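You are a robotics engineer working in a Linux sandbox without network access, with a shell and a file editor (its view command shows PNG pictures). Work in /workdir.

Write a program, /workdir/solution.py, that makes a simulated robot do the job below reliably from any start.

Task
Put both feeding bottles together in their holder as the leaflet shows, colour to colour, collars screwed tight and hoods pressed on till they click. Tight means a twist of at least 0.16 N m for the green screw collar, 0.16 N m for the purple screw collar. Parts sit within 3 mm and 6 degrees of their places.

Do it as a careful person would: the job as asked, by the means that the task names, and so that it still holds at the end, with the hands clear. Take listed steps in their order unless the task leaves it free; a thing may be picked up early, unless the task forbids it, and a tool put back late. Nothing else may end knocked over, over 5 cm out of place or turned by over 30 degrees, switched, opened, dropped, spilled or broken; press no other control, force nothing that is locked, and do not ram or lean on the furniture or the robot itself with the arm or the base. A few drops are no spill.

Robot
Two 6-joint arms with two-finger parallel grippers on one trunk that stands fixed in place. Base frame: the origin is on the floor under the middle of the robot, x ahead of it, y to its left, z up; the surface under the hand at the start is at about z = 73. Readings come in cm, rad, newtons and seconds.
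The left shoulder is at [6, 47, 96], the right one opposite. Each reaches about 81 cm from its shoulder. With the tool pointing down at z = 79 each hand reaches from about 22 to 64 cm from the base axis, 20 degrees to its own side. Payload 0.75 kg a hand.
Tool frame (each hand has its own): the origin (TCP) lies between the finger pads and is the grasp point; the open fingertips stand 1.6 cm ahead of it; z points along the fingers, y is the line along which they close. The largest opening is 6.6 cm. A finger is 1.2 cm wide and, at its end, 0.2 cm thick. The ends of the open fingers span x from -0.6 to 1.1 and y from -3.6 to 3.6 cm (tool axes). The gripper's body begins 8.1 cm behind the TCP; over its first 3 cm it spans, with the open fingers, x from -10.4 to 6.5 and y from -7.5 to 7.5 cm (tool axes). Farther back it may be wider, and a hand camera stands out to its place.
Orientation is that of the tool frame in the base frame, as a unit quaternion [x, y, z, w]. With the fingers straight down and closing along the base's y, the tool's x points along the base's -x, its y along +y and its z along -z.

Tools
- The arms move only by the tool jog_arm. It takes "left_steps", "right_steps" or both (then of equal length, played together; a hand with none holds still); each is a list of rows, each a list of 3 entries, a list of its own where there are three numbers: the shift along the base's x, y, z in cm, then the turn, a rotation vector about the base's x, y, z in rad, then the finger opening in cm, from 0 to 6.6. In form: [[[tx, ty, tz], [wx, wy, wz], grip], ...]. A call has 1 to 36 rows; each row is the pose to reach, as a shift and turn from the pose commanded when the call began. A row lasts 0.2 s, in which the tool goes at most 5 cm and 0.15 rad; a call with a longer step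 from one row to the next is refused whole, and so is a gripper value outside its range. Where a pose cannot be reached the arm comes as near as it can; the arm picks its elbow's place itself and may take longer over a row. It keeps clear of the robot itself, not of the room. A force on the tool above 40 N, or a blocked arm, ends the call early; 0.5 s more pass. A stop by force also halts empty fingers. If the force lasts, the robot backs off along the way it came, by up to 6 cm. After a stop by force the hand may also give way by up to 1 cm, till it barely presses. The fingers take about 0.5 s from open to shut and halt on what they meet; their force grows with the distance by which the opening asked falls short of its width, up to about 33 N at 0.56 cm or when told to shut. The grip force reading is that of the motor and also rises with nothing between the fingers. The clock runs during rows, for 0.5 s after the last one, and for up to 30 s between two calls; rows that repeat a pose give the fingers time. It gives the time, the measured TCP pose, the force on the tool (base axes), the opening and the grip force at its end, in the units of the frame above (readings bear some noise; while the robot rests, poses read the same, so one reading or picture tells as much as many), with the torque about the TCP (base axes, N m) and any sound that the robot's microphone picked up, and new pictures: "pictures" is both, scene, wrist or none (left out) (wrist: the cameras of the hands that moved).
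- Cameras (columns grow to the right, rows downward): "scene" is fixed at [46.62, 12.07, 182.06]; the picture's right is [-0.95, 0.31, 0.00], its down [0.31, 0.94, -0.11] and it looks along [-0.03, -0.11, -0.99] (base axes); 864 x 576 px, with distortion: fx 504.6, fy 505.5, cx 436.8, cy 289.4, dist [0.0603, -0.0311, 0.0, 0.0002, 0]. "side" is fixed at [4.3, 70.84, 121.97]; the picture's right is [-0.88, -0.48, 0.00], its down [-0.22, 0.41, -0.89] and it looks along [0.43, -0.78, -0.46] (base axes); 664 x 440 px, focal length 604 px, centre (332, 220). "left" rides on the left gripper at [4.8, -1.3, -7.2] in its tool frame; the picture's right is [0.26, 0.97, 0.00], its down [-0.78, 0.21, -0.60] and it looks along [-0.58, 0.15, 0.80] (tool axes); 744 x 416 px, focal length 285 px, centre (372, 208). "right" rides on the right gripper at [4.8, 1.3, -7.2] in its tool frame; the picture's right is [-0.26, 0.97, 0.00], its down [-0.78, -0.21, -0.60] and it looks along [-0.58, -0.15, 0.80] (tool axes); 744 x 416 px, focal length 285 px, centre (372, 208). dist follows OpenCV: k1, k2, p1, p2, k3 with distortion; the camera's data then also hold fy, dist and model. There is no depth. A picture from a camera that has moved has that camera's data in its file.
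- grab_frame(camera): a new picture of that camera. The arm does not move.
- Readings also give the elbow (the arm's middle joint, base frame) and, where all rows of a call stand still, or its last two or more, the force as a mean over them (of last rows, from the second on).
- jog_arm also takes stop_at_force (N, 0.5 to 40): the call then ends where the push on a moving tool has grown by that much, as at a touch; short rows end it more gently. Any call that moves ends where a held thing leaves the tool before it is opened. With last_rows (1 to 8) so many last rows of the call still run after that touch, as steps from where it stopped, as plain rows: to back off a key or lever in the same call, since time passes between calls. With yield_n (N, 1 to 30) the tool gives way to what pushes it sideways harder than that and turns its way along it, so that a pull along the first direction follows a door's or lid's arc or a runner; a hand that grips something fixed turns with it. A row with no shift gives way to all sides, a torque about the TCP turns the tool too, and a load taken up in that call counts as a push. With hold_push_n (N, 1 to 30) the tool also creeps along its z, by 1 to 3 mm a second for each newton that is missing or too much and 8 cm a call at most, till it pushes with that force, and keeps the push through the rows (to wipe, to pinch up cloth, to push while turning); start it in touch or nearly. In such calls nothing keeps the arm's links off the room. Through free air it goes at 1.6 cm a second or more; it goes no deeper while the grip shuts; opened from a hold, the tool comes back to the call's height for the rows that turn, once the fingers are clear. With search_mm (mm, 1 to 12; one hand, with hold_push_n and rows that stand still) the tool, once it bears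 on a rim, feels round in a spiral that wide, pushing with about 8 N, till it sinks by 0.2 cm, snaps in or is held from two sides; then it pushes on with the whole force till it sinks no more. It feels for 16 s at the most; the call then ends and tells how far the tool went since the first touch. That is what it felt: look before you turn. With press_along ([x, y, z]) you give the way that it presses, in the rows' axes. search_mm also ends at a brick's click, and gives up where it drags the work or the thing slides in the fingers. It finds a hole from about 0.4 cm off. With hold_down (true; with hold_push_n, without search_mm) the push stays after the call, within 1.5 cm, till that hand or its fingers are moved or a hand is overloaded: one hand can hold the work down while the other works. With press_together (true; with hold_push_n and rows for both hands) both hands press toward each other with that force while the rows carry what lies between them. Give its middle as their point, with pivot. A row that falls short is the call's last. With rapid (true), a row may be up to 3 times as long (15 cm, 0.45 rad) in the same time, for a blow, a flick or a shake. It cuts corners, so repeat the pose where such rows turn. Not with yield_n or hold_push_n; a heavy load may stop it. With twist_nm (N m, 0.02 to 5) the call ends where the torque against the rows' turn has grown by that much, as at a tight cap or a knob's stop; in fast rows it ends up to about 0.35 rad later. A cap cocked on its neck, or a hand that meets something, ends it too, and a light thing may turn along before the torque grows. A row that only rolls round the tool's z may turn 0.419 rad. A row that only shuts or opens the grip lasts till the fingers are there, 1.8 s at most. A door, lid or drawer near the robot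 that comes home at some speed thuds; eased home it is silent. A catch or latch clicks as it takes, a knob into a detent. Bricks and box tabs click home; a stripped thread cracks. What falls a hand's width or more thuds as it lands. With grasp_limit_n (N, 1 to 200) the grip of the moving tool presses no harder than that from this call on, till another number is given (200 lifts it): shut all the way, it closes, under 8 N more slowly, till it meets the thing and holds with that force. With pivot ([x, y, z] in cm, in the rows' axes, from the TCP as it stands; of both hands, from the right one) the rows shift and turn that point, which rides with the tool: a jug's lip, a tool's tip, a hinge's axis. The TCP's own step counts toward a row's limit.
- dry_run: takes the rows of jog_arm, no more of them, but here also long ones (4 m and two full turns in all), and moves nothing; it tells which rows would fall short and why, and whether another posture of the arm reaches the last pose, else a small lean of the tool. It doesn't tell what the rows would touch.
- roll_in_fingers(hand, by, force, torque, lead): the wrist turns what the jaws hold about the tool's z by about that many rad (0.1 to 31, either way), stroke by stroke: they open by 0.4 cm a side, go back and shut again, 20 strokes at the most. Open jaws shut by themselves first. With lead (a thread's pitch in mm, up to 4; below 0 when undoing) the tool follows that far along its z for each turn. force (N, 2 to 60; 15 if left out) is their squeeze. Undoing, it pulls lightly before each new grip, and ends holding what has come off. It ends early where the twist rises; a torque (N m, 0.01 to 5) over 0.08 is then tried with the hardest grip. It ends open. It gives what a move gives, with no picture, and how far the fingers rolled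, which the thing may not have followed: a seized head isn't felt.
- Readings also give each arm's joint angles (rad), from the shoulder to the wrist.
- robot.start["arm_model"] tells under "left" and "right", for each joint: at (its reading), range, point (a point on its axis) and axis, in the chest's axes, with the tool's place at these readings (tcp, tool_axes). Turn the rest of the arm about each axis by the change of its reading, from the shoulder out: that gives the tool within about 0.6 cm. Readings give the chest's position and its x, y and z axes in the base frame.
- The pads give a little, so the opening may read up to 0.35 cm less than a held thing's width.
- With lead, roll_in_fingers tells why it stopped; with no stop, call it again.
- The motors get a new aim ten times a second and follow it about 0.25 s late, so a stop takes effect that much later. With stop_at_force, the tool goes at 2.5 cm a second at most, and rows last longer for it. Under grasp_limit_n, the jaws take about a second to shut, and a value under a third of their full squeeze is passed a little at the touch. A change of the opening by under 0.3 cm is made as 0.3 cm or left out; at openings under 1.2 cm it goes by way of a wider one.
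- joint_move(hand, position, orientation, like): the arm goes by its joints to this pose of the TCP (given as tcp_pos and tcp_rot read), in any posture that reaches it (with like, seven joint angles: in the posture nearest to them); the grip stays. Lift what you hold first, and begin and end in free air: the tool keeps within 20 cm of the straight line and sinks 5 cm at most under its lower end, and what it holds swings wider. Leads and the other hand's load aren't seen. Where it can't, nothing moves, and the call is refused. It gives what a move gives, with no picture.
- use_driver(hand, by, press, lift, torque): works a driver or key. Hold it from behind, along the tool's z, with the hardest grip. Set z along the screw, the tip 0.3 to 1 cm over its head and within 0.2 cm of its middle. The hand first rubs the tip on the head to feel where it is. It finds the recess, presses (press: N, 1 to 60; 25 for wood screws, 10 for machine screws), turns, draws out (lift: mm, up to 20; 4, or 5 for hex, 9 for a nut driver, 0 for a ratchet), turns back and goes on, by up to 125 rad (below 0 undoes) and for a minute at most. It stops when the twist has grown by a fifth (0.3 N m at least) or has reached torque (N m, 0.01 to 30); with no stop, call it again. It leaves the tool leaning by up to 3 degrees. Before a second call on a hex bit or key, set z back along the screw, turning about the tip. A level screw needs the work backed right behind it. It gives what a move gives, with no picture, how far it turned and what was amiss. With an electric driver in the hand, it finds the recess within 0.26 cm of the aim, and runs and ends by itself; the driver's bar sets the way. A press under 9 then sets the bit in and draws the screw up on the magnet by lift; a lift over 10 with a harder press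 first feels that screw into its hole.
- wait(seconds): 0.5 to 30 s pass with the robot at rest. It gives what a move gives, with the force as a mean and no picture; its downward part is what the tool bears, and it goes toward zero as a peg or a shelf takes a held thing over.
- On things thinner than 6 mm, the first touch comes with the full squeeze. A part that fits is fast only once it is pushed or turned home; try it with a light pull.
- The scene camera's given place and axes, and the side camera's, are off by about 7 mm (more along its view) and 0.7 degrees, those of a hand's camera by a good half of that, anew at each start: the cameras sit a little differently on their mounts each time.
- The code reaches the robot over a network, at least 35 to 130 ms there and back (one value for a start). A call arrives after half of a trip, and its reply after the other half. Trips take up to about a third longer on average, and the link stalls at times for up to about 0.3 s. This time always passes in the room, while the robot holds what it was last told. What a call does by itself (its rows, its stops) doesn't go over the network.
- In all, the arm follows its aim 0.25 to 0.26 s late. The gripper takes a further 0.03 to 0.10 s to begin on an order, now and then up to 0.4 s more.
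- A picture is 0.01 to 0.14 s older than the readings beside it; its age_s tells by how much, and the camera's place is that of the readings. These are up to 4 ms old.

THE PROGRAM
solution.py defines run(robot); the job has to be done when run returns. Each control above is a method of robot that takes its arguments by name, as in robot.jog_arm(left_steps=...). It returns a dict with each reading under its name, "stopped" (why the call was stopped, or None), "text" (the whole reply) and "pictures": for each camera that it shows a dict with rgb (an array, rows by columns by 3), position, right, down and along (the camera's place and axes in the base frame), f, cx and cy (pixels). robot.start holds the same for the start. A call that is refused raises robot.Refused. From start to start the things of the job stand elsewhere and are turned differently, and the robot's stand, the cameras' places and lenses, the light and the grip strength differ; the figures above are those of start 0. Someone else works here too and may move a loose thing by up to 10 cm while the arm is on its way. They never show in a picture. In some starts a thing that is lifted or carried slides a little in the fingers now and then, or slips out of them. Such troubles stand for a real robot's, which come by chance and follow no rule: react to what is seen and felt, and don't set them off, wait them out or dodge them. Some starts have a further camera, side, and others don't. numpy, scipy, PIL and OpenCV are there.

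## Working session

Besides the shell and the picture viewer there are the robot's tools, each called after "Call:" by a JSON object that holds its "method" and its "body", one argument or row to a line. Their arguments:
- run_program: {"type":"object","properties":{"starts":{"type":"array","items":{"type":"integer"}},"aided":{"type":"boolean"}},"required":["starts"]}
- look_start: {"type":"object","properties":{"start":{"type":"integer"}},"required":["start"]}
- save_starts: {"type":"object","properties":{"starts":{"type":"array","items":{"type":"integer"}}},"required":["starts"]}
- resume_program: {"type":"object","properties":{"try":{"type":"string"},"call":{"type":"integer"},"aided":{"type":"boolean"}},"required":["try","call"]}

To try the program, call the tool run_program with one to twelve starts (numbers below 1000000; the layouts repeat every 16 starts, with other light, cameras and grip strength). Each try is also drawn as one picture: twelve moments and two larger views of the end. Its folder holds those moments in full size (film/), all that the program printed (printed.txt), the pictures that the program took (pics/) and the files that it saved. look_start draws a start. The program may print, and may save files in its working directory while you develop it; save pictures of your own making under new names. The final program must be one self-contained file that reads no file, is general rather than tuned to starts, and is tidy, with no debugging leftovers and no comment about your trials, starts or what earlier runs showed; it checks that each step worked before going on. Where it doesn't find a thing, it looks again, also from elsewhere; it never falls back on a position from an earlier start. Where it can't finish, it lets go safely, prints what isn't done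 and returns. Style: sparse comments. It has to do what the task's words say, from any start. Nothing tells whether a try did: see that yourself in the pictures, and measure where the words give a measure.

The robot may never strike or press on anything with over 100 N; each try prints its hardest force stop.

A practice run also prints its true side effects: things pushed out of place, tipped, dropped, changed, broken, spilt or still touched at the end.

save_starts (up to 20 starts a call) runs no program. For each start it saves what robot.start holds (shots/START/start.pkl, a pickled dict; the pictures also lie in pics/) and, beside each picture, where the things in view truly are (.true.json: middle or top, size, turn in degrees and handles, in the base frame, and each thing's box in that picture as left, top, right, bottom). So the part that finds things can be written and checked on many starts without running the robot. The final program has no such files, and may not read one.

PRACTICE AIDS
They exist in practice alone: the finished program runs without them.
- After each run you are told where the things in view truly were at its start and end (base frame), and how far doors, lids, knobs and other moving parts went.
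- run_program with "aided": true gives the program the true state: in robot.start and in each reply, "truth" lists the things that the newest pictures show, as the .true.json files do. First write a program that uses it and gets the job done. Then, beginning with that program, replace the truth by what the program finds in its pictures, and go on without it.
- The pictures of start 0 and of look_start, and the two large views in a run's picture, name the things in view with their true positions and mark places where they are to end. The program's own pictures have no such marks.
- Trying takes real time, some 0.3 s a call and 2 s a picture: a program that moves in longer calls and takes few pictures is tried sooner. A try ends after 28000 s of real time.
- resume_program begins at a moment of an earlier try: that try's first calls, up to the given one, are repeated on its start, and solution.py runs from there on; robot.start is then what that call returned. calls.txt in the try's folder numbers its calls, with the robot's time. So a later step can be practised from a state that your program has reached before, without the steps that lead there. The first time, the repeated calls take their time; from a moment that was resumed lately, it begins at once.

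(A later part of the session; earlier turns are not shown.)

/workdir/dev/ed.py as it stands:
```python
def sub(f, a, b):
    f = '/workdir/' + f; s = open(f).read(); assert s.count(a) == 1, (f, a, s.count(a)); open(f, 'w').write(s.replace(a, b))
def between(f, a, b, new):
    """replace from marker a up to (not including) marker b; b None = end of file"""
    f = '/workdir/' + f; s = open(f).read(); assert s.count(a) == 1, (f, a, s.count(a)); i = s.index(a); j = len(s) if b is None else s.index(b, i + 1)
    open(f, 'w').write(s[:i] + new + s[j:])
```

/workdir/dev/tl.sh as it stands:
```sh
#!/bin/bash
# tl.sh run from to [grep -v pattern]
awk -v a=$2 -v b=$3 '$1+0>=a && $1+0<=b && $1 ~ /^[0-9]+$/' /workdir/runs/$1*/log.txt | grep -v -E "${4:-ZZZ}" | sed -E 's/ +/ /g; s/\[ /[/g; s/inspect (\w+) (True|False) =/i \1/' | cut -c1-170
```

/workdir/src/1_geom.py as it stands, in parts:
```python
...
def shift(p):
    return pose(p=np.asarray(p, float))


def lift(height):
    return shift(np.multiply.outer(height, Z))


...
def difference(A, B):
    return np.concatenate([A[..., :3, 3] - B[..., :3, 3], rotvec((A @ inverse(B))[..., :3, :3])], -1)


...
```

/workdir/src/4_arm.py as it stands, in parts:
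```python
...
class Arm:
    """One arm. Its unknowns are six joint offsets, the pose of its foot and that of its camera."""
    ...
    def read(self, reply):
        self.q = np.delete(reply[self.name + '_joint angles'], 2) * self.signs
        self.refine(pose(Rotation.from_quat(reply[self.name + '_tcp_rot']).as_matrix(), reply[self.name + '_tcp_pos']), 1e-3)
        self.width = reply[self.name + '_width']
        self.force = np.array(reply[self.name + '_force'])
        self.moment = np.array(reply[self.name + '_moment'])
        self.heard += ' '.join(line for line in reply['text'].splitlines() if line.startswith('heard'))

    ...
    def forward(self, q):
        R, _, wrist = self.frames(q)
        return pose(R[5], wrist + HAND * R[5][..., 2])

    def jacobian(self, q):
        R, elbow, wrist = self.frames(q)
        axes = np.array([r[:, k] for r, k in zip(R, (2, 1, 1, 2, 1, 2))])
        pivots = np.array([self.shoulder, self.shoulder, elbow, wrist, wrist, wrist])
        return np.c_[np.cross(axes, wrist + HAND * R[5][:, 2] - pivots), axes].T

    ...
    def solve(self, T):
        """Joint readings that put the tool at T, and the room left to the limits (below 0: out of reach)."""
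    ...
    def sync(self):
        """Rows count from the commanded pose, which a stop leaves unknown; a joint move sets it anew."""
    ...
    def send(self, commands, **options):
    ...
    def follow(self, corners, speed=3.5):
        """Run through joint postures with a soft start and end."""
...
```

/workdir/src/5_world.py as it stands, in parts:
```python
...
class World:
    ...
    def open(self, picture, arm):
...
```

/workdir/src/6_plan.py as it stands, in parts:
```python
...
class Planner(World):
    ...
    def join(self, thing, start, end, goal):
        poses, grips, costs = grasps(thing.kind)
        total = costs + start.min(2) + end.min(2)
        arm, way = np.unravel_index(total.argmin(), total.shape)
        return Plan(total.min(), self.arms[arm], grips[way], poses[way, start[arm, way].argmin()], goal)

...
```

Call:
{"method": "run_program", "body": {
  "starts": [15,0,9],
  "aided": true
}}

```text
start 15: the program ran to its end; ended at 459 s after 299 calls; force stops 0; side effects: fb green teat is still touched; picture: runs/020_start15/film.png
truly, at the start (base frame, cm): twin bottle holder middle [40.2, -1.8, 74.8], turned -76.0 degrees; green banded bottle middle [54.1, 41.5, 79.2], turned -13.0 degrees; blue vent tube middle [54.5, 26.0, 78.2], turned -90.0 degrees; amber teat middle [46.5, 30.9, 75.8], turned 109.0 degrees; purple banded bottle middle [50.9, -27.3, 79.2], turned -72.0 degrees; blue vent tube middle [53.2, -19.7, 78.2], turned -171.0 degrees; amber teat middle [44.3, -19.9, 75.8], turned -21.0 degrees; green screw collar middle [34.7, 28.3, 74.3], turned -62.0 degrees; green teat hood middle [35.7, 44.7, 75.1], turned 138.0 degrees; purple screw collar middle [34.1, -23.1, 74.3], turned 110.0 degrees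; purple teat hood middle [63.8, -26.8, 75.1], turned 78.0 degrees; green bottle board middle [48.5, 32.0, 74.9], turned -90.0 degrees
truly, at the end (base frame, cm): twin bottle holder middle [40.2, -1.8, 74.8], turned -76.0 degrees; green banded bottle middle [39.0, 2.9, 79.5], turned -72.0 degrees; blue vent tube middle [39.0, 2.9, 82.1], turned -119.0 degrees; amber teat middle [46.3, 31.0, 75.8], turned 108.0 degrees; purple banded bottle middle [41.3, -6.5, 79.5], turned -27.0 degrees; blue vent tube middle [41.2, -6.5, 82.1], turned -142.0 degrees; amber teat middle [44.3, -19.9, 75.8], turned -21.0 degrees; green screw collar middle [34.7, 28.3, 74.3], turned -62.0 degrees; green teat hood middle [35.7, 44.7, 75.1], turned 138.0 degrees; purple screw collar middle [34.1, -23.1, 74.3], turned 110.0 degrees; purple teat hood middle [63.8, -26.8, 75.1], turned 78.0 degrees; green bottle board middle [48.5, 32.0, 74.9], turned -90.0 degrees; feeding bottle leaflet middle [80.7, 5.8, 86.3], turned -99.0 degrees
w 4 (left hand): the held thing left the tool; the commanded pose is now the measured one

start 0: the program ran to its end; ended at 515 s after 341 calls; force stops 0; side effects: fb green teat is still touched; picture: runs/020_start0/film.png
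truly, at the start (base frame, cm): twin bottle holder middle [41.1, -13.9, 74.8], turned -23.0 degrees; green banded bottle middle [56.8, 31.3, 79.2], turned 62.0 degrees; blue vent tube middle [43.9, 36.9, 77.4], turned 20.0 degrees; amber teat middle [56.2, 20.0, 75.8], turned 104.0 degrees; purple banded bottle middle [54.0, -40.2, 79.2], turned 28.0 degrees; blue vent tube middle [35.1, -25.4, 77.4], turned -7.0 degrees; amber teat middle [51.3, -28.0, 75.8], turned 159.0 degrees; green screw collar middle [38.7, 22.6, 75.1], turned 10.0 degrees; green teat hood middle [46.0, 28.5, 75.9], turned -90.0 degrees; purple screw collar middle [48.5, -46.1, 75.1], turned -119.0 degrees; purple teat hood middle [40.8, -42.3, 75.6], turned 108.0 degrees; purple bottle board middle [54.4, -38.4, 74.9], turned -113.0 degrees; green bottle board middle [48.5, 22.0, 74.9], turned -90.0 degrees
truly, at the end (base frame, cm): twin bottle holder middle [41.1, -1.9, 74.8], turned -63.0 degrees; green banded bottle middle [38.9, 2.4, 79.5], turned 13.0 degrees; blue vent tube middle [38.9, 2.4, 82.1], turned -14.0 degrees; amber teat middle [38.9, 2.4, 87.2], turned 77.0 degrees; purple banded bottle middle [43.4, -6.2, 79.5], turned 85.0 degrees; blue vent tube middle [43.4, -6.1, 82.1], turned -26.0 degrees; amber teat middle [51.3, -28.0, 75.8], turned 159.0 degrees; green screw collar middle [38.7, 22.6, 75.1], turned 10.0 degrees; green teat hood middle [46.0, 28.5, 75.9], turned -90.0 degrees; purple screw collar middle [48.5, -46.1, 75.1], turned -119.0 degrees; purple teat hood middle [40.8, -42.3, 75.6], turned 108.0 degrees; green bottle board middle [48.5, 22.0, 74.9], turned -90.0 degrees; feeding bottle leaflet middle [83.1, 0.3, 86.3], turned -80.0 degrees; purple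 bottle board middle [54.4, -38.4, 74.9], turned -113.0 degrees
w 1 (left hand): the held thing left the tool; the commanded pose is now the measured one

start 9: the program ran to its end; ended at 605 s after 467 calls; force stops 0; side effects: fb green teat is still touched; picture: runs/020_start9/film.png
truly, at the start (base frame, cm): twin bottle holder middle [36.2, -1.9, 74.8], turned 17.0 degrees; green banded bottle middle [37.1, 50.8, 78.4], turned 84.0 degrees; blue vent tube middle [45.0, 34.0, 78.2], turned 11.0 degrees; amber teat middle [34.1, 31.9, 75.8], turned -120.0 degrees; purple banded bottle middle [61.9, -17.2, 78.4], turned 123.0 degrees; blue vent tube middle [42.8, -35.7, 77.4], turned -165.0 degrees; amber teat middle [29.1, -13.4, 75.0], turned 137.0 degrees; green screw collar middle [30.2, 39.1, 74.9], turned -53.0 degrees; green teat hood middle [47.2, 50.6, 75.1], turned 43.0 degrees; purple screw collar middle [59.0, -29.2, 74.3], turned 5.0 degrees; purple teat hood middle [29.3, -31.5, 75.1], turned -67.0 degrees; green bottle board middle [40.0, 33.0, 74.9], turned -120.0 degrees; purple bottle board middle [44.5, -21.0, 74.9], turned -90.0 degrees; feeding bottle leaflet middle [72.7, 15.4, 86.3], turned -106.0 degrees
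truly, at the end (base frame, cm): twin bottle holder middle [37.5, -0.5, 74.8], turned -43.0 degrees; green banded bottle middle [34.0, 2.7, 79.5], turned 41.0 degrees; blue vent tube middle [34.1, 2.7, 82.1], turned -32.0 degrees; amber teat middle [34.3, 31.8, 75.8], turned -120.0 degrees; purple banded bottle middle [41.0, -3.8, 79.5], turned 169.0 degrees; blue vent tube middle [41.1, -3.7, 82.1], turned -136.0 degrees; amber teat middle [29.1, -13.4, 75.0], turned 137.0 degrees; green screw collar middle [30.2, 39.1, 74.9], turned -53.0 degrees; green teat hood middle [47.2, 50.6, 75.1], turned 43.0 degrees; purple screw collar middle [59.0, -29.2, 74.3], turned 5.0 degrees; purple teat hood middle [29.3, -31.5, 75.1], turned -67.0 degrees; green bottle board middle [40.0, 32.9, 74.9], turned -120.0 degrees; feeding bottle leaflet middle [72.7, 15.4, 86.3], turned -106.0 degrees
w 3 (left hand): the held thing left the tool; the commanded pose is now the measured one
```

```bash
cd /workdir && grep -n -E "fit_part teat" runs/020_*/log.txt | head -4; dev/tl.sh 020_start15 228 275 'pic|plan|travel|settle' | head -60; grep -h STOPPED runs/020*/log.txt | cut -c1-200 | head -5
```

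```text
runs/020_start0/log.txt:313:223  > fit_part teat green
runs/020_start0/log.txt:375:264  > fit_part teat green
runs/020_start0/log.txt:398:278  > fit_part teat green
runs/020_start0/log.txt:422:294  > fit_part teat green
228 STOPPED stopped in row 4 (left hand): the held thing left the tool; the commanded pose is now the measured one
228 TROUBLE the left arm stopped: stopped in row 4 (left hand): the held thing left the tool; the commanded pose is now the measured one
228 TROUBLE the left arm stopped: stopped in row 4 (left hand): the held thing left the tool; the commanded pose is now the measured one
228 > recover 
230 jaws L 6.60 = w6.58 at [46.62 31.1 75.95] F[-1.2 -0.8 0.6] M[0.05 0.05 -0.02] q5 -0.14
231 move L = miss [1.06 -0.39 0.98 -0.29 0.01 0.24] F-2
231 > fit_part teat green
235 i atea True 0.70/1.00 tw[0.3 -0.64 -0.71] at [46.37 31.26 73.74] tilt 0.1 true [46.5, 30.8, 75.8] 0 err [-1.3 4.59 -0.63]
238 move L = miss [-0.46 -1. -0.25 -0.15 0.09 -0.28] F2
239 i atea True 0.56/1.00 tw[-0.08 -0.41 -0.19] at [46.36 31.25 73.75] tilt 0.0 true [46.5, 30.8, 75.8] 0 err [-1.39 4.52 -0.47]
244 move L = miss [0.78 -0.56 1. -0.08 -0.21 0.12] F0
245 STOPPED stopped in row 4 (left hand): the held thing left the tool; the commanded pose is now the measured one
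245 TROUBLE the left arm stopped: stopped in row 4 (left hand): the held thing left the tool; the commanded pose is now the measured one
245 TROUBLE the left arm stopped: stopped in row 4 (left hand): the held thing left the tool; the commanded pose is now the measured one
245 > recover 
247 jaws L 6.60 = w6.6 at [46.71 31.02 75.99] F[-0.3 0.7 -0.8] M[0.03 0.08 0.01] q5 -0.14
248 move L = miss [-0.98 1.41 1.24 -0.01 0.04 0.23] F-2
248 > fit_part teat green
252 i atea True 0.68/1.00 tw[-0.2 -0.76 -0.55] at [46.36 31.24 73.75] tilt 0.1 true [46.4, 30.8, 75.8] 0 err [-0.4 4.39 -0.46]
254 move L = miss [-1.08 0.02 1.04 -0.23 0.24 -0.04] F2
255 i atea True 0.56/1.00 tw[-0.25 -0.61 -0.4 ] at [46.36 31.23 73.76] tilt 0.0 true [46.4, 30.8, 75.8] 0 err [-0.46 4.31 -0.39]
256 move L = miss [0.38 0.33 -0.03 0.02 -0.09 0.1 ] F1
257 STOPPED stopped in row 4 (left hand): the held thing left the tool; the commanded pose is now the measured one
257 TROUBLE the left arm stopped: stopped in row 4 (left hand): the held thing left the tool; the commanded pose is now the measured one
257 TROUBLE the left arm stopped: stopped in row 4 (left hand): the held thing left the tool; the commanded pose is now the measured one
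257 > recover 
259 jaws L 6.60 = w6.6 at [46.79 31.08 75.87] F[0.2 -1.1 -0.3] M[0.04 0.06 0.02] q5 -0.15
260 move L = miss [0.13 -0.31 -0.19 0.26 0.07 -0.23] F-3
260 > fit_part teat green
264 i atea True 0.74/1.00 tw[0.03 0.09 -0.42] at [46.36 31.23 73.76] tilt 0.0 true [46.4, 30.9, 75.8] 0 err [-0.44 3.32 -0.4 ]
268 move L = miss [-0.32 -0.94 -0.36 -0.21 -0. 0.09] F2
269 i atea True 0.54/1.00 tw[-0.01 -0.02 -0.11] at [46.35 31.23 73.77] tilt 0.0 true [46.4, 30.9, 75.8] 0 err [-0.5 3.33 -0.34]
271 move L = miss [-0.2 -1.65 0.12 0.06 0.03 -0.32] F2
273 STOPPED stopped in row 4 (left hand): the held thing left the tool; the commanded pose is now the measured one
273 TROUBLE the left arm stopped: stopped in row 4 (left hand): the held thing left the tool; the commanded pose is now the measured one
273 TROUBLE the left arm stopped: stopped in row 4 (left hand): the held thing left the tool; the commanded pose is now the measured one
273 > recover 
275 jaws L 6.60 = w6.6 at [46.6 31.35 75.86] F[0.5 -0.8 1.1] M[0.07 0.03 0.03] q5 -0.16
275    STOPPED stopped in row 4 (left hand): the held thing left the tool; the commanded pose is now the measured one
291    STOPPED stopped in row 4 (left hand): the held thing left the tool; the commanded pose is now the measured one
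310    STOPPED stopped in row 4 (left hand): the held thing left the tool; the commanded pose is now the measured one
341    STOPPED stopped in row 1 (left hand): the held thing left the tool; the commanded pose is now the measured one
228    STOPPED stopped in row 4 (left hand): the held thing left the tool; the commanded pose is now the measured one
```

```bash
cd /workdir && cat > solution.py <<'E'
def run(robot):
    def j(o, n=5, **k):
        r = robot.jog_arm(left_steps=[[[0,0,0],[0,0,0],o]]*n, **k); return r
    for lim, o in [(1,0),(1,0),(1.5,0),(2,0),(3,0),(5,0),(10,0),(200,2.7),(200,2.6),(200,2.5),(200,2.4),(2,2.6),(2,2.5)]:
        r = j(o, grasp_limit_n=lim)
        r2 = j(o, 3, pictures='wrist')
        print(lim, o, r['left_width'], r['left_grip_force'], bool(r['stopped']), r2['left_width'], r2['left_grip_force'], bool(r2['stopped']), round(r2['time']-r['time'],1))
        j(3.8, grasp_limit_n=200)
E
```

```text
(no output)
```

Call:
{"method": "resume_program", "body": {
  "try": "020_start15",
  "call": 227
}}

```text
start 15: the program ran to its end; ended at 406 s after 39 calls; force stops 0; side effects: none; picture: runs/021_start15/film.png
truly, at the start (base frame, cm): twin bottle holder middle [40.2, -1.8, 74.8], turned -76.0 degrees; green banded bottle middle [54.1, 41.5, 79.2], turned -13.0 degrees; blue vent tube middle [54.5, 26.0, 78.2], turned -90.0 degrees; amber teat middle [46.5, 30.9, 75.8], turned 109.0 degrees; purple banded bottle middle [50.9, -27.3, 79.2], turned -72.0 degrees; blue vent tube middle [53.2, -19.7, 78.2], turned -171.0 degrees; amber teat middle [44.3, -19.9, 75.8], turned -21.0 degrees; green screw collar middle [34.7, 28.3, 74.3], turned -62.0 degrees; green teat hood middle [35.7, 44.7, 75.1],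 turned 138.0 degrees; purple screw collar middle [34.1, -23.1, 74.3], turned 110.0 degrees; purple teat hood middle [63.8, -26.8, 75.1], turned 78.0 degrees; green bottle board middle [48.5, 32.0, 74.9], turned -90.0 degrees
truly, at the end (base frame, cm): twin bottle holder middle [40.2, -1.8, 74.8], turned -76.0 degrees; green banded bottle middle [39.0, 2.9, 79.5], turned -72.0 degrees; blue vent tube middle [39.0, 2.9, 82.1], turned -119.0 degrees; amber teat middle [46.2, 30.7, 75.8], turned 109.0 degrees; purple banded bottle middle [41.3, -6.5, 79.5], turned -27.0 degrees; blue vent tube middle [41.2, -6.5, 82.1], turned -142.0 degrees; amber teat middle [44.3, -19.9, 75.8], turned -21.0 degrees; green screw collar middle [34.7, 28.3, 74.3], turned -62.0 degrees; green teat hood middle [35.7, 44.7, 75.1], turned 138.0 degrees; purple screw collar middle [34.1, -23.1, 74.3], turned 110.0 degrees; purple teat hood middle [63.8, -26.8, 75.1], turned 78.0 degrees; green bottle board middle [48.5, 32.0, 74.9], turned -90.0 degrees; feeding bottle leaflet middle [80.7, 5.8, 86.3], turned -99.0 degrees
1 0 2.76 0.7 False 2.76 0.9 False 1.3
1 0 2.8 0.9 False 2.8 0.3 False 1.3
1.5 0 2.84 1.3 False 2.58 3.0 False 1.9
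2 0 2.56 3.2 False 2.56 3.5 False 1.2
3 0 2.46 1.9 False 2.52 3.8 False 1.2
5 0 2.56 3.0 False 2.58 3.4 False 1.3
10 0 2.36 7.4 False 2.3 8.1 False 1.2
200 2.7 2.64 2.6 True 2.64 2.7 False 1.3
200 2.6 2.64 0.1 True 2.7 1.7 False 1.8
200 2.5 2.4 5.8 True 2.4 5.0 False 1.3
200 2.4 2.32 7.4 True 2.32 7.6 False 1.3
2 2.6 2.68 2.1 False 2.68 1.7 False 1.3
2 2.5 2.6 2.9 False 2.62 2.9 False 1.2
```

```bash
cd /workdir && ls runs/021_start15/pics/*.png | tr '\n' ' ' | sed 's#runs/021_start15/pics/##g'; python3 - <<'E'
import cv2, glob, numpy as np
fs = sorted(glob.glob('runs/021_start15/pics/*left.png'))
fs = [fs[i] for i in (0,1,4,7)]
cv2.imwrite('/tmp/a.jpg', np.hstack([cv2.resize(cv2.imread(f)[60:260, 280:450], None, fx=2.5, fy=2.5, interpolation=cv2.INTER_CUBIC) for f in fs]))
E
```

```text
264_left.png 267_left.png 271_left.png 274_left.png 277_left.png 281_left.png 284_left.png 287_left.png 290_left.png 294_left.png 297_left.png 300_left.png 303_left.png 
```

View /tmp/a.jpg

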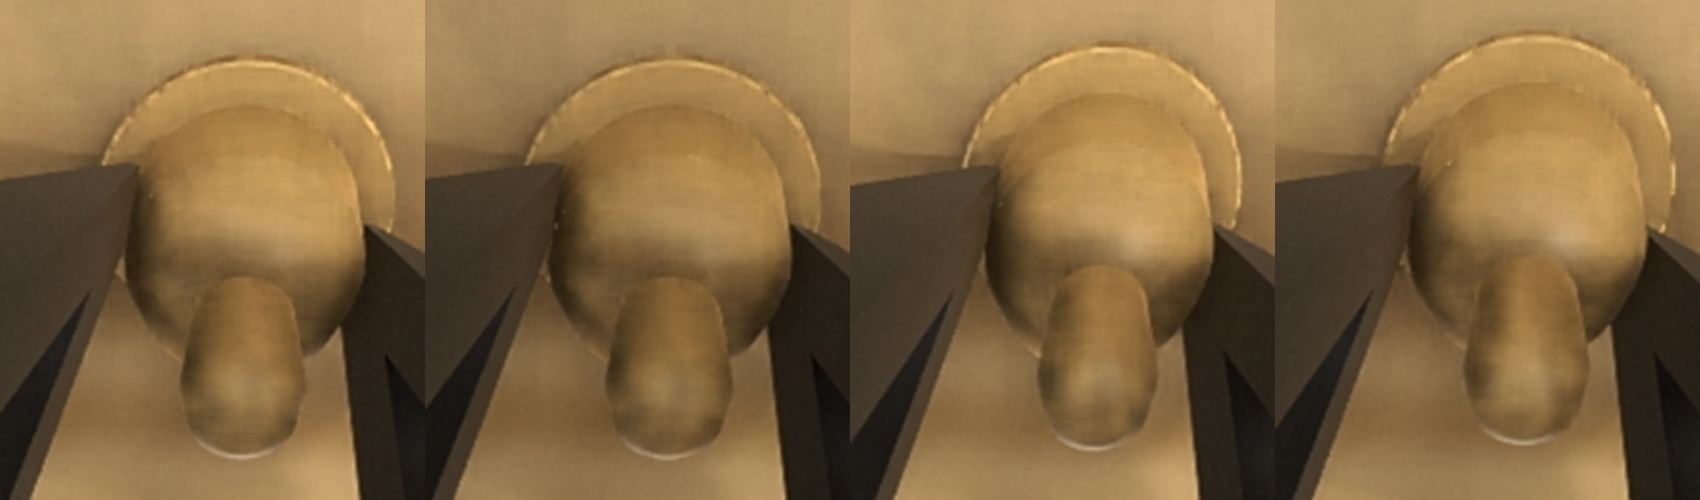

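```bash
cd /workdir
cat > /tmp/sv.py <<'E'
import pickle, numpy as np, glob
np.set_printoptions(precision=1, suppress=True, linewidth=200)
S = pickle.load(open('/workdir/runs/020_start15/sends.pkl','rb'))
for s in [s for s in S if s['arm']=='right'][14:62]:
    print(s['n'], (s['held'] or '-')[:3], len(s['commands']), 'dc', np.round((s['c']-s['c0'])*1e3).astype(int), 'dq', np.round((s['q']-s['q0'])*1e3).astype(int), 'c-q', np.round((s['c']-s['q'])*1e3).astype(int))
E
python3 /tmp/sv.py
```

```text
91 - 4 dc [  0  21   7   0 -28 -15] dq [  0  22   5  -4 -25  -5] c-q [  4 -12   4   2  -8 -11]
92 - 4 dc [0 0 0 0 0 0] dq [  1   0   2  -1  -5 -12] c-q [  3 -12   2   3  -3   2]
93 bot 4 dc [  0 -72 -46   0  77   0] dq [  1 -53 -23  -1  74   0] c-q [  2 -31 -21   4   0   2]
95 bot 15 dc [ 235   96 -190   27  110 -309] dq [ 232   81 -194   23  115 -305] c-q [  6 -13 -19   3  -2  -1]
97 bot 7 dc [ 197   65 -122    0   58  -59] dq [ 203   64 -143   -3   64  -57] c-q [  0 -12  -1   2  -7  -2]
99 bot 2 dc [  0  11   0 -15   0  41] dq [  1  16  -4 -16   2  36] c-q [  0 -16   0   0  -8   3]
100 bot 2 dc [  0   0   0   0   0 -10] dq [ 0  0  1 -1 -5 -1] c-q [  0 -16  -2   1  -3  -6]
101 bot 2 dc [ 0  0  0  0  0 18] dq [ 0  0  4  1 -3  3] c-q [  0 -16  -6   1   0   8]
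102 bot 2 dc [  0 -25   0   0   5 -18] dq [ 0 -4  1  0  4 -3] c-q [  0 -37  -7   1   2  -7]
103 bot 2 dc [ 0  0  0  0  0 -3] dq [ 0 -1  1  0 -1  0] c-q [  0 -36  -7   0   3 -10]
104 bot 2 dc [0 0 0 0 0 0] dq [0 0 0 0 0 0] c-q [  0 -36  -7   0   3 -10]
105 bot 2 dc [ 0  0  0  0  0 -1] dq [ 0 -1  1  0  0  0] c-q [  0 -35  -8   0   3 -10]
106 bot 2 dc [ 0  0  0  0  0 -2] dq [ 0 -2  1  1  0 -4] c-q [  0 -33 -10  -1   4  -9]
107 bot 3 dc [-12  30  60  20 -54 -11] dq [ -9   8  48  19 -46 -19] c-q [ -4 -12   2   0  -5  -1]
109 bot 2 dc [  0   0 -24   0   0 -11] dq [ 0  1 -8 -9 -3 -2] c-q [ -4 -13 -17   5   0  -9]
110 bot 2 dc [  0 -26   0   5   0   0] dq [ 0  1 -4  5  6 -1] c-q [ -3 -40 -13   5  -6  -8]
111 bot 2 dc [ 0  0  0  2 -3  0] dq [ 0 -2 -1  7 -9  0] c-q [ -3 -38 -12   0   0  -8]
112 bot 2 dc [ 0  0  0 -5 12  0] dq [ 0 -1  0 -6  8 -2] c-q [ -3 -36 -12   1   4  -6]
113 bot 2 dc [ 0 25  0  5  0 12] dq [ 0  0 -1  1  2  0] c-q [ -3 -12 -10   4   2   7]
114 bot 2 dc [0 1 0 1 0 0] dq [0 0 0 0 0 0] c-q [ -3 -11 -11   5   2   7]
115 bot 2 dc [0 0 0 1 0 0] dq [0 0 0 0 0 0] c-q [ -3 -11 -11   6   2   7]
116 bot 2 dc [0 1 0 1 0 0] dq [0 0 0 0 0 0] c-q [ -3 -11 -11   7   2   8]
117 bot 4 dc [  9   8  20 -10 -17   3] dq [  0   8  11   1 -14   2] c-q [  6 -11  -1  -5  -1   9]
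118 bot 3 dc [  1   6 -15   0 -12   0] dq [  0   6  -1  -2 -11   3] c-q [  7 -11 -15  -2  -1   6]
119 bot 3 dc [  0   7  24   0 -11   0] dq [  0   6  13  -1 -20   2] c-q [  7 -10  -4  -1   7   4]
120 bot 3 dc [  0   7 -15   0   0 -13] dq [ 1  5 -3 -2  2 -3] c-q [  6  -8 -16   1   5  -5]
121 bot 4 dc [ -1   7  23   0 -22   0] dq [  1  11   6   0 -16  -1] c-q [  4 -12   1   1  -1  -4]
122 bot 3 dc [  1   7   5   0 -11   0] dq [ 0  5  1  0 -5 -1] c-q [  5 -11   6   1  -7  -4]
124 - 4 dc [0 0 0 0 0 0] dq [ 1  1  7 -4 -7  1] c-q [  5 -11  -4   2   1  -4]
125 - 7 dc [ -13 -136  -52   -2  155   13] dq [  -3 -113  -35   -3  153    2] c-q [ -5 -34 -21   2   3   6]
127 - 6 dc [ -83 -152  287   15 -116 -102] dq [ -84 -156  273   10 -117  -88] c-q [ -5 -28 -11   4   5  -8]
129 - 18 dc [ -786 -1145   741    44   383   630] dq [ -797 -1166   732    46   382   608] c-q [ 6 -5 -4 -1  6 14]
180 - 17 dc [ 582 1279 -955 -113 -372  -46] dq [ 582 1278 -932 -113 -370  -31] c-q [  6  -5 -27  -1   3  -1]
182 - 2 dc [-20 -49   0  15  -4  -9] dq [ -7 -21  -3   7  -3  -5] c-q [ -6 -32 -26   6   5  -6]
183 - 2 dc [  0   0   0 -16   9  26] dq [ 0 -2 -5 -9 13 17] c-q [ -7 -31 -22  -1   0   3]
184 - 6 dc [  -3  133    4   18 -115  -33] dq [  -5  116  -10   18 -106  -31] c-q [ -4 -14  -8   0  -9   0]
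186 - 2 dc [  0 -24  24  -9   0  17] dq [ 0 -1 16 -9 -8 10] c-q [ -4 -37  -2  -2   0   6]
187 - 2 dc [ 0 -3  0  0  0  0] dq [ 0  0  0 -1  5  0] c-q [ -4 -39  -2  -1  -5   6]
188 - 2 dc [  0  -2   0   5  -4 -13] dq [ 0 -1  0  1  0  0] c-q [ -4 -41  -2   4  -9  -6]
189 - 2 dc [ 0 -1  0  1 -2 -1] dq [  0  -7   0   0 -10   1] c-q [ -4 -36  -2   4  -1  -8]
190 - 2 dc [ 0 25  0  1  7 -1] dq [ 0  0  5  1  8 -3] c-q [ -4 -11  -6   4  -1  -7]
191 - 2 dc [  0   0   0   0 -11   0] dq [-1  0  0  0 -7  1] c-q [ -3 -11  -6   4  -5  -7]
192 - 4 dc [  0  24 -16   1 -19  -1] dq [  0  25  -9   0 -13   1] c-q [ -4 -12 -13   5 -11  -9]
193 - 4 dc [0 0 0 0 0 0] dq [-1  1 -2  4 -5 -3] c-q [ -3 -13 -11   1  -5  -6]
194 ven 5 dc [  0 -81 -58   0 115   0] dq [  0 -55 -57   2 111  -8] c-q [ -3 -40 -11  -2  -1   1]
196 ven 7 dc [ 210 -330  278   13   68  -35] dq [ 201 -334  260   11   69  -28] c-q [  6 -35   5  -1   0  -5]
198 ven 7 dc [ 115  265 -400   23  148 -149] dq [ 115  244 -383   15  150 -148] c-q [  5 -11 -16   4   0  -6]
200 ven 2 dc [ 0  0 -1  0  0  0] dq [ 0  2 -5 -3  3 -2] c-q [  5 -12 -15   4  -2  -5]
```

```bash
cd /workdir && cat src/1_geom.py src/2_shapes.py src/3_vision.py src/4_arm.py > solution.py && cat >> solution.py <<'E'
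import pickle
def run(robot):
    arm = Arm(robot, 'right'); arm.sync(); rng = np.random.default_rng(0); log = []
    arm.follow([arm.q, np.array([0.85, 0.62, 1.1, -0.05, 1.3, -0.3])])
    for k in range(70):
        j = k // 10 % 6 if k < 60 else rng.integers(6); d = np.zeros(6); d[j] = [1,1,1,1,1,-1,-1,-1,-1,-1][k % 10] * [5, 9, 8, 5, 5, 5][j] * 1e-3
        q0 = arm.q; arm.send([arm.command + d] * 2); q1 = arm.q
        arm.read(robot.wait(seconds=1.0)); q2 = arm.q
        arm.send([arm.command] * 2); log.append((d, arm.command, q0, q1, q2, arm.q))
    pickle.dump(log, open('log.pkl', 'wb'))
E
```

```text
(no output)
```

Call:
{"method": "run_program", "body": {
  "starts": [15],
  "aided": true
}}

```text
start 15: the program ran to its end; ended at 272 s after 212 calls; force stops 0; side effects: none; picture: runs/022_start15/film.png
truly, at the start (base frame, cm): twin bottle holder middle [40.2, -1.8, 74.8], turned -76.0 degrees; green banded bottle middle [54.1, 41.5, 79.2], turned -13.0 degrees; blue vent tube middle [54.5, 26.0, 78.2], turned -90.0 degrees; amber teat middle [46.5, 30.9, 75.8], turned 109.0 degrees; purple banded bottle middle [50.9, -27.3, 79.2], turned -72.0 degrees; blue vent tube middle [53.2, -19.7, 78.2], turned -171.0 degrees; amber teat middle [44.3, -19.9, 75.8], turned -21.0 degrees; green screw collar middle [34.7, 28.3, 74.3], turned -62.0 degrees; green teat hood middle [35.7, 44.7, 75.1], turned 138.0 degrees; purple screw collar middle [34.1, -23.1, 74.3], turned 110.0 degrees; purple teat hood middle [63.8, -26.8, 75.1], turned 78.0 degrees; green bottle board middle [48.5, 32.0, 74.9], turned -90.0 degrees
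truly, at the end (base frame, cm): twin bottle holder middle [40.2, -1.8, 74.8], turned -76.0 degrees; green banded bottle middle [54.1, 41.5, 79.2], turned -13.0 degrees; blue vent tube middle [54.5, 26.0, 78.2], turned -90.0 degrees; amber teat middle [46.5, 30.9, 75.8], turned 109.0 degrees; purple banded bottle middle [50.9, -27.3, 79.2], turned -72.0 degrees; blue vent tube middle [53.2, -19.7, 78.2], turned -171.0 degrees; amber teat middle [44.3, -19.9, 75.8], turned -21.0 degrees; green screw collar middle [34.7, 28.3, 74.3], turned -62.0 degrees; green teat hood middle [35.7, 44.7, 75.1], turned 138.0 degrees; purple screw collar middle [34.1, -23.1, 74.3], turned 110.0 degrees; purple teat hood middle [63.8, -26.8, 75.1], turned 78.0 degrees; purple bottle board middle [49.5, -26.0, 74.9], turned -90.0 degrees; feeding bottle leaflet middle [80.7, 5.8, 86.3], turned -99.0 degrees; green bottle board middle [48.5, 32.0, 74.9], turned -90.0 degrees
```

```bash
cd /workdir && python3 - <<'E'
import pickle, numpy as np
r = lambda v: ' '.join(f'{x*1e3:3.0f}' if abs(x)>7e-4 else '  .' for x in v)
for d,c,q0,q1,q2,q3 in pickle.load(open('runs/022_start15/log.pkl','rb'))[:60]:
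    print(abs(d).argmax(), '+' if d.sum()>0 else '-', '|', r(q1-q0), '|', r(q2-q1) if abs(q2-q1).max()>7e-4 else '', '|', r(q3-q2) if abs(q3-q2).max()>7e-4 else '', '|', r(c-q3))
E
```

```text
0 + |   1   .   .   1  -1   4 |  |  |   5 -12 -17  -1   3   .
0 + |   4   .   .   2   1   . |   .   1  -2   .   1   . |  |   6 -13 -15  -3   1   .
0 + |   5   .   .  -3  -3   . |   .   .  -1  -1   5   . |  |   5 -14 -13   2  -1   .
0 + |   5   .   .   .   .   . |  |   .   .  -1   .   .   . |   5 -14 -12   2  -1   .
0 + |   3   .   .   .   2   . |  |  |   7 -15 -11   1  -3   .
0 - |   .   .   .   .   1   . |  |   .   .   .   .  -1  -1 |   2 -15 -10   1  -3   1
0 - |   .   .   .   1   .  -1 |  |   .   .  -1   .   .   . |  -3 -16  -8   .  -4   2
0 - |  -2   .   4  -1 -10   . |  |  |  -6 -16 -13   .   6   2
0 - |  -6   .   .   .   1   . |  |  |  -5 -16 -13   .   5   2
0 - |  -6  -1   .   3   5   . |  |  |  -4 -15 -13  -3   .   2
1 + |   .   3  -2  -4  -1   2 |  |  |  -3 -10 -11   1   1   .
1 + |   .   5   .   .   .  -1 |  |  |  -3  -7 -12   2   1   1
1 + |   .   9   .   .   .   . |  |  |  -3  -8 -12   1   1   1
1 + |   .  10   .   .  -3   . |  |   .   .   .   .   1   . |  -3  -9 -11   1   4   2
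1 + |   .  10   .   1   7   . |  |  |  -2 -10 -10   .  -4   2
1 - |   .   .   .  -2   .   . |  |  |  -2 -19 -10   1  -4   1
1 - |   .   .   .   .  -3   . |   .  -1   1   .  -1   . |  |  -2 -27 -12   1   1   2
1 - |   .   .   .   .   4   . |   .   .  -1   .   .   . |   .  -1   .   .   .   . |  -1 -35 -10   1  -3   2
1 - |   .  -9   .   .   .   . |   .  -1   .   .   .   . |  |  -2 -33 -10   2  -3   2
1 - |   .  -9   1   1  -4  -1 |  |  |  -2 -32 -11   .   1   3
2 + |   .   .   1  -1   4   1 |  |  |  -1 -31  -5   2  -4   1
2 + |   .  -1  12   .  -6   . |  |  |  -1 -29 -10   2   2   2
2 + |   .  -1   2  -1   .   . |  |   .   .   1   .   .   . |  -1 -27  -6   3   3   2
2 + |   .   .  10   1   1   . |   .  -1   1   .  -1   . |   .   .   1   1   .   . |   . -26 -11   2   3   2
2 + |   .   .   4   1   5   . |  |   .   .   .   .  -1   . |   . -26  -7   .  -2   2
2 - |   .   .   .   .  -4   . |   .  -1   1   .  -1   . |  |   . -24 -16   .   3   2
2 - |   .   .  -7   .   6   . |   .   .  -1   .   .   . |   .   .  -1   .   .   . |   . -24 -15   .  -3   2
2 - |   .   . -11   .   4   . |   .   .  -1   .   .  -1 |   .   .   .   1   .   . |   . -24 -10   .  -8   4
2 - |   .   .  -3   .  -2   . |  |   .   .  -1  -1   .   . |  -1 -24 -13   .  -6   4
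2 - |   .   1 -12   .   3   . |  |   .   .   .   .  -1   . |   . -24  -9   .  -8   3
3 + |   .   .   1   .  -1   . |   .  -1   .   3  -2   . |  |   . -23  -9   1  -5   3
3 + |   .   .   .   4  -2   . |  |  |   . -22  -9   2  -4   3
3 + |   .   .   2   4  -7   . |  |   .   .   .   .   1   . |   . -22 -12   4   2   3
3 + |   .   .   .   9   2   1 |  |  |   . -21 -12   .   .   2
3 + |   .   .   .   .   .   2 |  |  |   . -21 -12   6   .   .
3 - |   .   .   .   .   .   . |  |  |   . -21 -12   1   .   .
3 - |   .   .   .   .   1   . |   .  -1   .   .   .   . |  |   . -19 -13  -4   .   .
3 - |   .   .   . -12   .   . |  |  |   . -19 -13   3   .   .
3 - |   .   .   .   .   .   . |  |  |   . -19 -13  -2   .   .
3 - |   .   .   .   .   .   . |  |  |   . -19 -12  -7   .   .
4 + |   .   .   .  -9   4   . |  |  |   . -19 -13   1   1   .
4 + |   .   .  -1   2   7   . |  |  |   . -19 -11   .   .   .
4 + |   .  -1   4   .  -5   . |  |  |   . -18 -16   .   9   1
4 + |   .   .  -1  -2  16   . |   .   .  -2   .   .   . |  |   . -18 -13   2  -3   .
4 + |   .   .  -1   .   9   . |   .   .  -1   1   .   . |  |   . -19 -10   .  -7   1
4 - |   .   .   .  -1 -16   . |  |  |   . -19 -10   2   4   .
4 - |   .   .   .   .   .   . |   .   .   .   1   .   . |  |   . -19 -10   1  -1   .
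4 - |   .   .   .  -1  -1   . |   .   .  -1   .   .  -1 |  |   . -19  -8   2  -5   2
4 - |   .   .   .   4  -8   . |  |  |   . -19  -8  -2  -2   1
4 - |   .   .   .  -1  -1   . |  |   .   .   .  -1   .   . |   . -19  -8   .  -6   1
5 + |   .   .   .   .   .   . |  |   .   .  -1   .   .   . |   . -20  -6   .  -6   6
5 + |   .   .   .   .   .   2 |   .   .   .  -1   .   1 |  |   . -20  -6   1  -5   7
5 + |   .   .   .   .   .   . |   .   .   .   .  -1   . |  |   . -19  -6   1  -4  12
5 + |   .   .   .  -3  -1  16 |   .   .   .   .   .   1 |  |   . -19  -7   5  -3   .
5 + |   .   .   1   .   .   . |  |  |   . -19  -8   5  -2   5
5 - |   .   .   .   .   .   . |  |  |  -1 -19  -8   5  -2   .
5 - |   .   .   .   1   4  -3 |   .   .  -1   .   .   . |  |  -1 -19  -6   3  -6  -2
5 - |   .   .   .   .   .  -2 |   .   .   .   1   .   . |  |   . -19  -5   2  -6  -5
5 - |   .   .   .   .  -3  -3 |  |   .   .   .  -1   .   . |   . -19  -6   3  -3  -8
5 - |   .   .   1   .   .  -1 |  |  |  -1 -19  -8   3  -2 -11
```

```bash
cd /workdir && cat > /tmp/sv.py <<'E'
import pickle, numpy as np, glob, sys
sys.path.insert(0,'/workdir/dev')
exec(''.join(open(f).read() for f in sorted(glob.glob('/workdir/src/[1-4]*.py'))))
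np.set_printoptions(precision=2, suppress=True, linewidth=200)
for run in sorted(glob.glob('/workdir/runs/020_*')):
  S = pickle.load(open(run+'/sends.pkl','rb'))
  for name in ('left','right'):
    a = Arm.__new__(Arm); a.shoulder = np.array([6,47*(1 if name=='left' else -1),96.])
    T=[];D=[];Q=[]
    for s in S:
        if s['arm']==name and not s['held'] and not s['jaws'] and s['n']<225 and s['q'][1]>0.3:
            J=a.jacobian(s['q']); T.append(J[:3].T@s['force']/100+J[3:].T@s['moment']); D.append(s['c']-s['q']); Q.append(s['q'])
    T,D=np.array(T),np.array(D)
    print(run[-7:],name,len(T),'K',np.array([np.polyfit(D[:,j],T[:,j],1)[0] for j in range(6)]).round(0),'corr',np.array([np.corrcoef(D[:,j],T[:,j])[0,1] for j in range(6)]),'sdD',D.std(0)*1e3,'sdT',T.std(0))
E
python3 /tmp/sv.py
```

```text
_start0 left 14 K [ -39.  -20. -116.    5.   87.   -6.] corr [-0.48 -0.36 -0.82  0.09  0.36 -0.7 ] sdD [ 4.81 12.51  8.18  2.8   3.27  4.65] sdT [0.39 0.71 1.16 0.15 0.79 0.04]
_start0 right 20 K [-32. -25. -71.  18. -26.  -4.] corr [-0.55 -0.58 -0.54  0.39 -0.19 -0.71] sdD [ 4.37 12.78  6.19  2.3   3.89  6.59] sdT [0.26 0.55 0.81 0.11 0.53 0.04]
start15 left 30 K [ -1. -32. -53.   4.  -8.  -3.] corr [-0.01 -0.68 -0.53  0.09 -0.07 -0.57] sdD [ 3.7  12.02  7.86  2.4   4.93  5.2 ] sdT [0.29 0.57 0.79 0.1  0.58 0.03]
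start15 right 26 K [-32. -18. -61.  -5.  -6.  -4.] corr [-0.54 -0.42 -0.62 -0.13 -0.05 -0.68] sdD [ 5.08 12.55  9.93  2.74  5.42  5.81] sdT [0.3  0.53 0.98 0.11 0.73 0.04]
_start9 left 1 K [ -42.  -37. -428.  -65.  -79.   -5.] corr [nan nan nan nan nan nan] sdD [0. 0. 0. 0. 0. 0.] sdT [0. 0. 0. 0. 0. 0.]
_start9 right 18 K [ -31.  -13. -105.  -22.  -41.   -5.] corr [-0.21 -0.36 -0.76 -0.49 -0.19 -0.67] sdD [ 2.35 12.86  7.04  2.53  3.24  6.26] sdT [0.34 0.46 0.97 0.11 0.7  0.05]/tmp/sv.py:14: RankWarning: Polyfit may be poorly conditioned
  print(run[-7:],name,len(T),'K',np.array([np.polyfit(D[:,j],T[:,j],1)[0] for j in range(6)]).round(0),'corr',np.array([np.corrcoef(D[:,j],T[:,j])[0,1] for j in range(6)]),'sdD',D.std(0)*1e3,'sdT',T.std(0))
/tmp/sv.py:14: RankWarning: Polyfit may be poorly conditioned
  print(run[-7:],name,len(T),'K',np.array([np.polyfit(D[:,j],T[:,j],1)[0] for j in range(6)]).round(0),'corr',np.array([np.corrcoef(D[:,j],T[:,j])[0,1] for j in range(6)]),'sdD',D.std(0)*1e3,'sdT',T.std(0))
/tmp/sv.py:14: RankWarning: Polyfit may be poorly conditioned
  print(run[-7:],name,len(T),'K',np.array([np.polyfit(D[:,j],T[:,j],1)[0] for j in range(6)]).round(0),'corr',np.array([np.corrcoef(D[:,j],T[:,j])[0,1] for j in range(6)]),'sdD',D.std(0)*1e3,'sdT',T.std(0))
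/tmp/sv.py:14: RankWarning: Polyfit may be poorly conditioned
  print(run[-7:],name,len(T),'K',np.array([np.polyfit(D[:,j],T[:,j],1)[0] for j in range(6)]).round(0),'corr',np.array([np.corrcoef(D[:,j],T[:,j])[0,1] for j in range(6)]),'sdD',D.std(0)*1e3,'sdT',T.std(0))
/tmp/sv.py:14: RankWarning: Polyfit may be poorly conditioned
  print(run[-7:],name,len(T),'K',np.array([np.polyfit(D[:,j],T[:,j],1)[0] for j in range(6)]).round(0),'corr',np.array([np.corrcoef(D[:,j],T[:,j])[0,1] for j in range(6)]),'sdD',D.std(0)*1e3,'sdT',T.std(0))
/tmp/sv.py:14: RankWarning: Polyfit may be poorly conditioned
  print(run[-7:],name,len(T),'K',np.array([np.polyfit(D[:,j],T[:,j],1)[0] for j in range(6)]).round(0),'corr',np.array([np.corrcoef(D[:,j],T[:,j])[0,1] for j in range(6)]),'sdD',D.std(0)*1e3,'sdT',T.std(0))
numpy/lib/_function_base_impl.py:3057: RuntimeWarning: Degrees of freedom <= 0 for slice
  c = cov(x, y, rowvar, dtype=dtype)
numpy/lib/_function_base_impl.py:2914: RuntimeWarning: divide by zero encountered in divide
  c *= np.true_divide(1, fact)
numpy/lib/_function_base_impl.py:2914: RuntimeWarning: invalid value encountered in multiply
  c *= np.true_divide(1, fact)
```

```bash
cd /workdir && cat src/1_geom.py src/2_shapes.py src/3_vision.py src/4_arm.py > solution.py && cat >> solution.py <<'E'
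import pickle
def run(robot):
    arm = Arm(robot, 'right'); arm.sync(); rng = np.random.default_rng(0); log = []
    arm.follow([arm.q, np.array([0.85, 0.62, 1.1, -0.05, 1.3, -0.3])]); T0 = arm.forward(arm.command)
    for k in range(70):
        style = k % 5; T = shift(np.r_[rng.normal(0, .3, 2), 0]) @ T0
        top, low = arm.solve(lift(2.5) @ T)[0], arm.solve(T)[0]
        arm.send([top] * 2)
        if style == 4:
            r = robot.joint_move(hand='right', position=T[:3, 3].tolist(), orientation=Rotation.from_matrix(T[:3, :3]).as_quat().tolist(), like=np.insert(low, 2, 0).tolist()); arm.read(r); arm.command = low
        else:
            t = [np.ones(2), np.r_[np.linspace(0, 1, 6)[1:], 1], np.r_[np.linspace(0, 1, 26)[1:], 1], np.r_[np.linspace(0, 1, 6)[1:], np.ones(12)]][style]
            arm.send(list(top + t[:, None] * (low - top)))
        log.append((style, arm.command - arm.q, difference(arm.forward(arm.q), T)))
    pickle.dump(log, open('log.pkl', 'wb'))
E
```

```text
(no output)
```

Call:
{"method": "run_program", "body": {
  "starts": [15],
  "aided": true
}}

```text
start 15: the program ran to its end; ended at 275 s after 142 calls; force stops 0; side effects: none; picture: runs/023_start15/film.png
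truly, at the start (base frame, cm): twin bottle holder middle [40.2, -1.8, 74.8], turned -76.0 degrees; green banded bottle middle [54.1, 41.5, 79.2], turned -13.0 degrees; blue vent tube middle [54.5, 26.0, 78.2], turned -90.0 degrees; amber teat middle [46.5, 30.9, 75.8], turned 109.0 degrees; purple banded bottle middle [50.9, -27.3, 79.2], turned -72.0 degrees; blue vent tube middle [53.2, -19.7, 78.2], turned -171.0 degrees; amber teat middle [44.3, -19.9, 75.8], turned -21.0 degrees; green screw collar middle [34.7, 28.3, 74.3], turned -62.0 degrees; green teat hood middle [35.7, 44.7, 75.1], turned 138.0 degrees; purple screw collar middle [34.1, -23.1, 74.3], turned 110.0 degrees; purple teat hood middle [63.8, -26.8, 75.1], turned 78.0 degrees; green bottle board middle [48.5, 32.0, 74.9], turned -90.0 degrees
truly, at the end (base frame, cm): twin bottle holder middle [40.2, -1.8, 74.8], turned -76.0 degrees; green banded bottle middle [54.1, 41.5, 79.2], turned -13.0 degrees; blue vent tube middle [54.5, 26.0, 78.2], turned -90.0 degrees; amber teat middle [46.5, 30.9, 75.8], turned 109.0 degrees; purple banded bottle middle [50.9, -27.3, 79.2], turned -72.0 degrees; blue vent tube middle [53.2, -19.7, 78.2], turned -171.0 degrees; amber teat middle [44.3, -19.9, 75.8], turned -21.0 degrees; green screw collar middle [34.7, 28.3, 74.3], turned -62.0 degrees; green teat hood middle [35.7, 44.7, 75.1], turned 138.0 degrees; purple screw collar middle [34.1, -23.1, 74.3], turned 110.0 degrees; purple teat hood middle [63.8, -26.8, 75.1], turned 78.0 degrees; purple bottle board middle [49.5, -26.0, 74.9], turned -90.0 degrees; feeding bottle leaflet middle [80.7, 5.8, 86.3], turned -99.0 degrees; green bottle board middle [48.5, 32.0, 74.9], turned -90.0 degrees
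```

```bash
cd /workdir && python3 - <<'E'
import pickle, numpy as np
np.set_printoptions(precision=1, suppress=True, linewidth=200)
L = pickle.load(open('runs/023_start15/log.pkl','rb'))
for s in range(5):
    D = np.array([l[1] for l in L if l[0]==s])*1e3; E = np.array([l[2] for l in L if l[0]==s])*[10,10,10,1e3,1e3,1e3]
    print(s, D.mean(0), D.std(0), '| pose', E.mean(0), E.std(0))
print(np.array([l[1] for l in L if l[0]==2])[:, 1:5].T*1e3)
E
```

```text
0 [  1.5 -17.4   0.9  -0.9  -5.7   3.6] [4.2 4.4 4.9 0.8 2.6 2.9] | pose [ -0.5  -1.6  -9.3 -16.6  15.    1.7] [2.  1.2 3.5 5.2 4.2 2.1]
1 [ -1.1 -17.7   1.5  -0.4  -6.5   1.8] [3.4 7.5 2.9 0.8 1.4 2.5] | pose [ -1.5  -0.7  -9.3 -17.2  15.    2.6] [1.5 1.  4.2 5.7 4.9 1.7]
2 [ -0.3 -17.3   3.   -0.6  -7.2   2.3] [3.4 3.3 2.5 0.9 1.4 2.5] | pose [ -1.   -0.8  -8.7 -16.1  14.4   2.2] [1.3 1.2 2.1 2.9 2.8 1.6]
3 [  0.4 -15.2   0.4  -0.5  -6.5   2.7] [3.1 5.9 2.9 0.7 1.6 2.4] | pose [ -1.   -1.4  -8.3 -16.1  14.2   1.9] [1.3 1.1 3.  4.3 3.7 1.9]
4 [  1.3 -17.2   3.6  -0.8  -8.7   3.1] [3.6 5.2 0.9 1.  0.6 2.5] | pose [ -0.5  -1.5  -8.5 -16.8  15.    1.2] [1.4 1.2 2.8 3.5 3.6 1.7]
[[-18.  -19.4 -15.7 -12.5 -23.1 -22.3 -18.5 -14.6 -13.2 -13.9 -20.2 -14.5 -19.6 -16.6]
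 [  2.8   0.4   1.9   6.6   0.4   1.5   1.9  -0.3   7.2   3.5   7.7   1.9   4.7   1.4]
 [ -2.4  -1.4   0.2  -0.1  -0.6  -1.5  -0.8   0.4  -1.6  -0.5   0.9   0.3  -0.1  -0.9]
 [ -6.2  -6.4  -6.   -8.8  -5.9  -6.7  -5.9  -5.8  -9.6  -6.9  -9.5  -6.5  -9.2  -7.1]]
```

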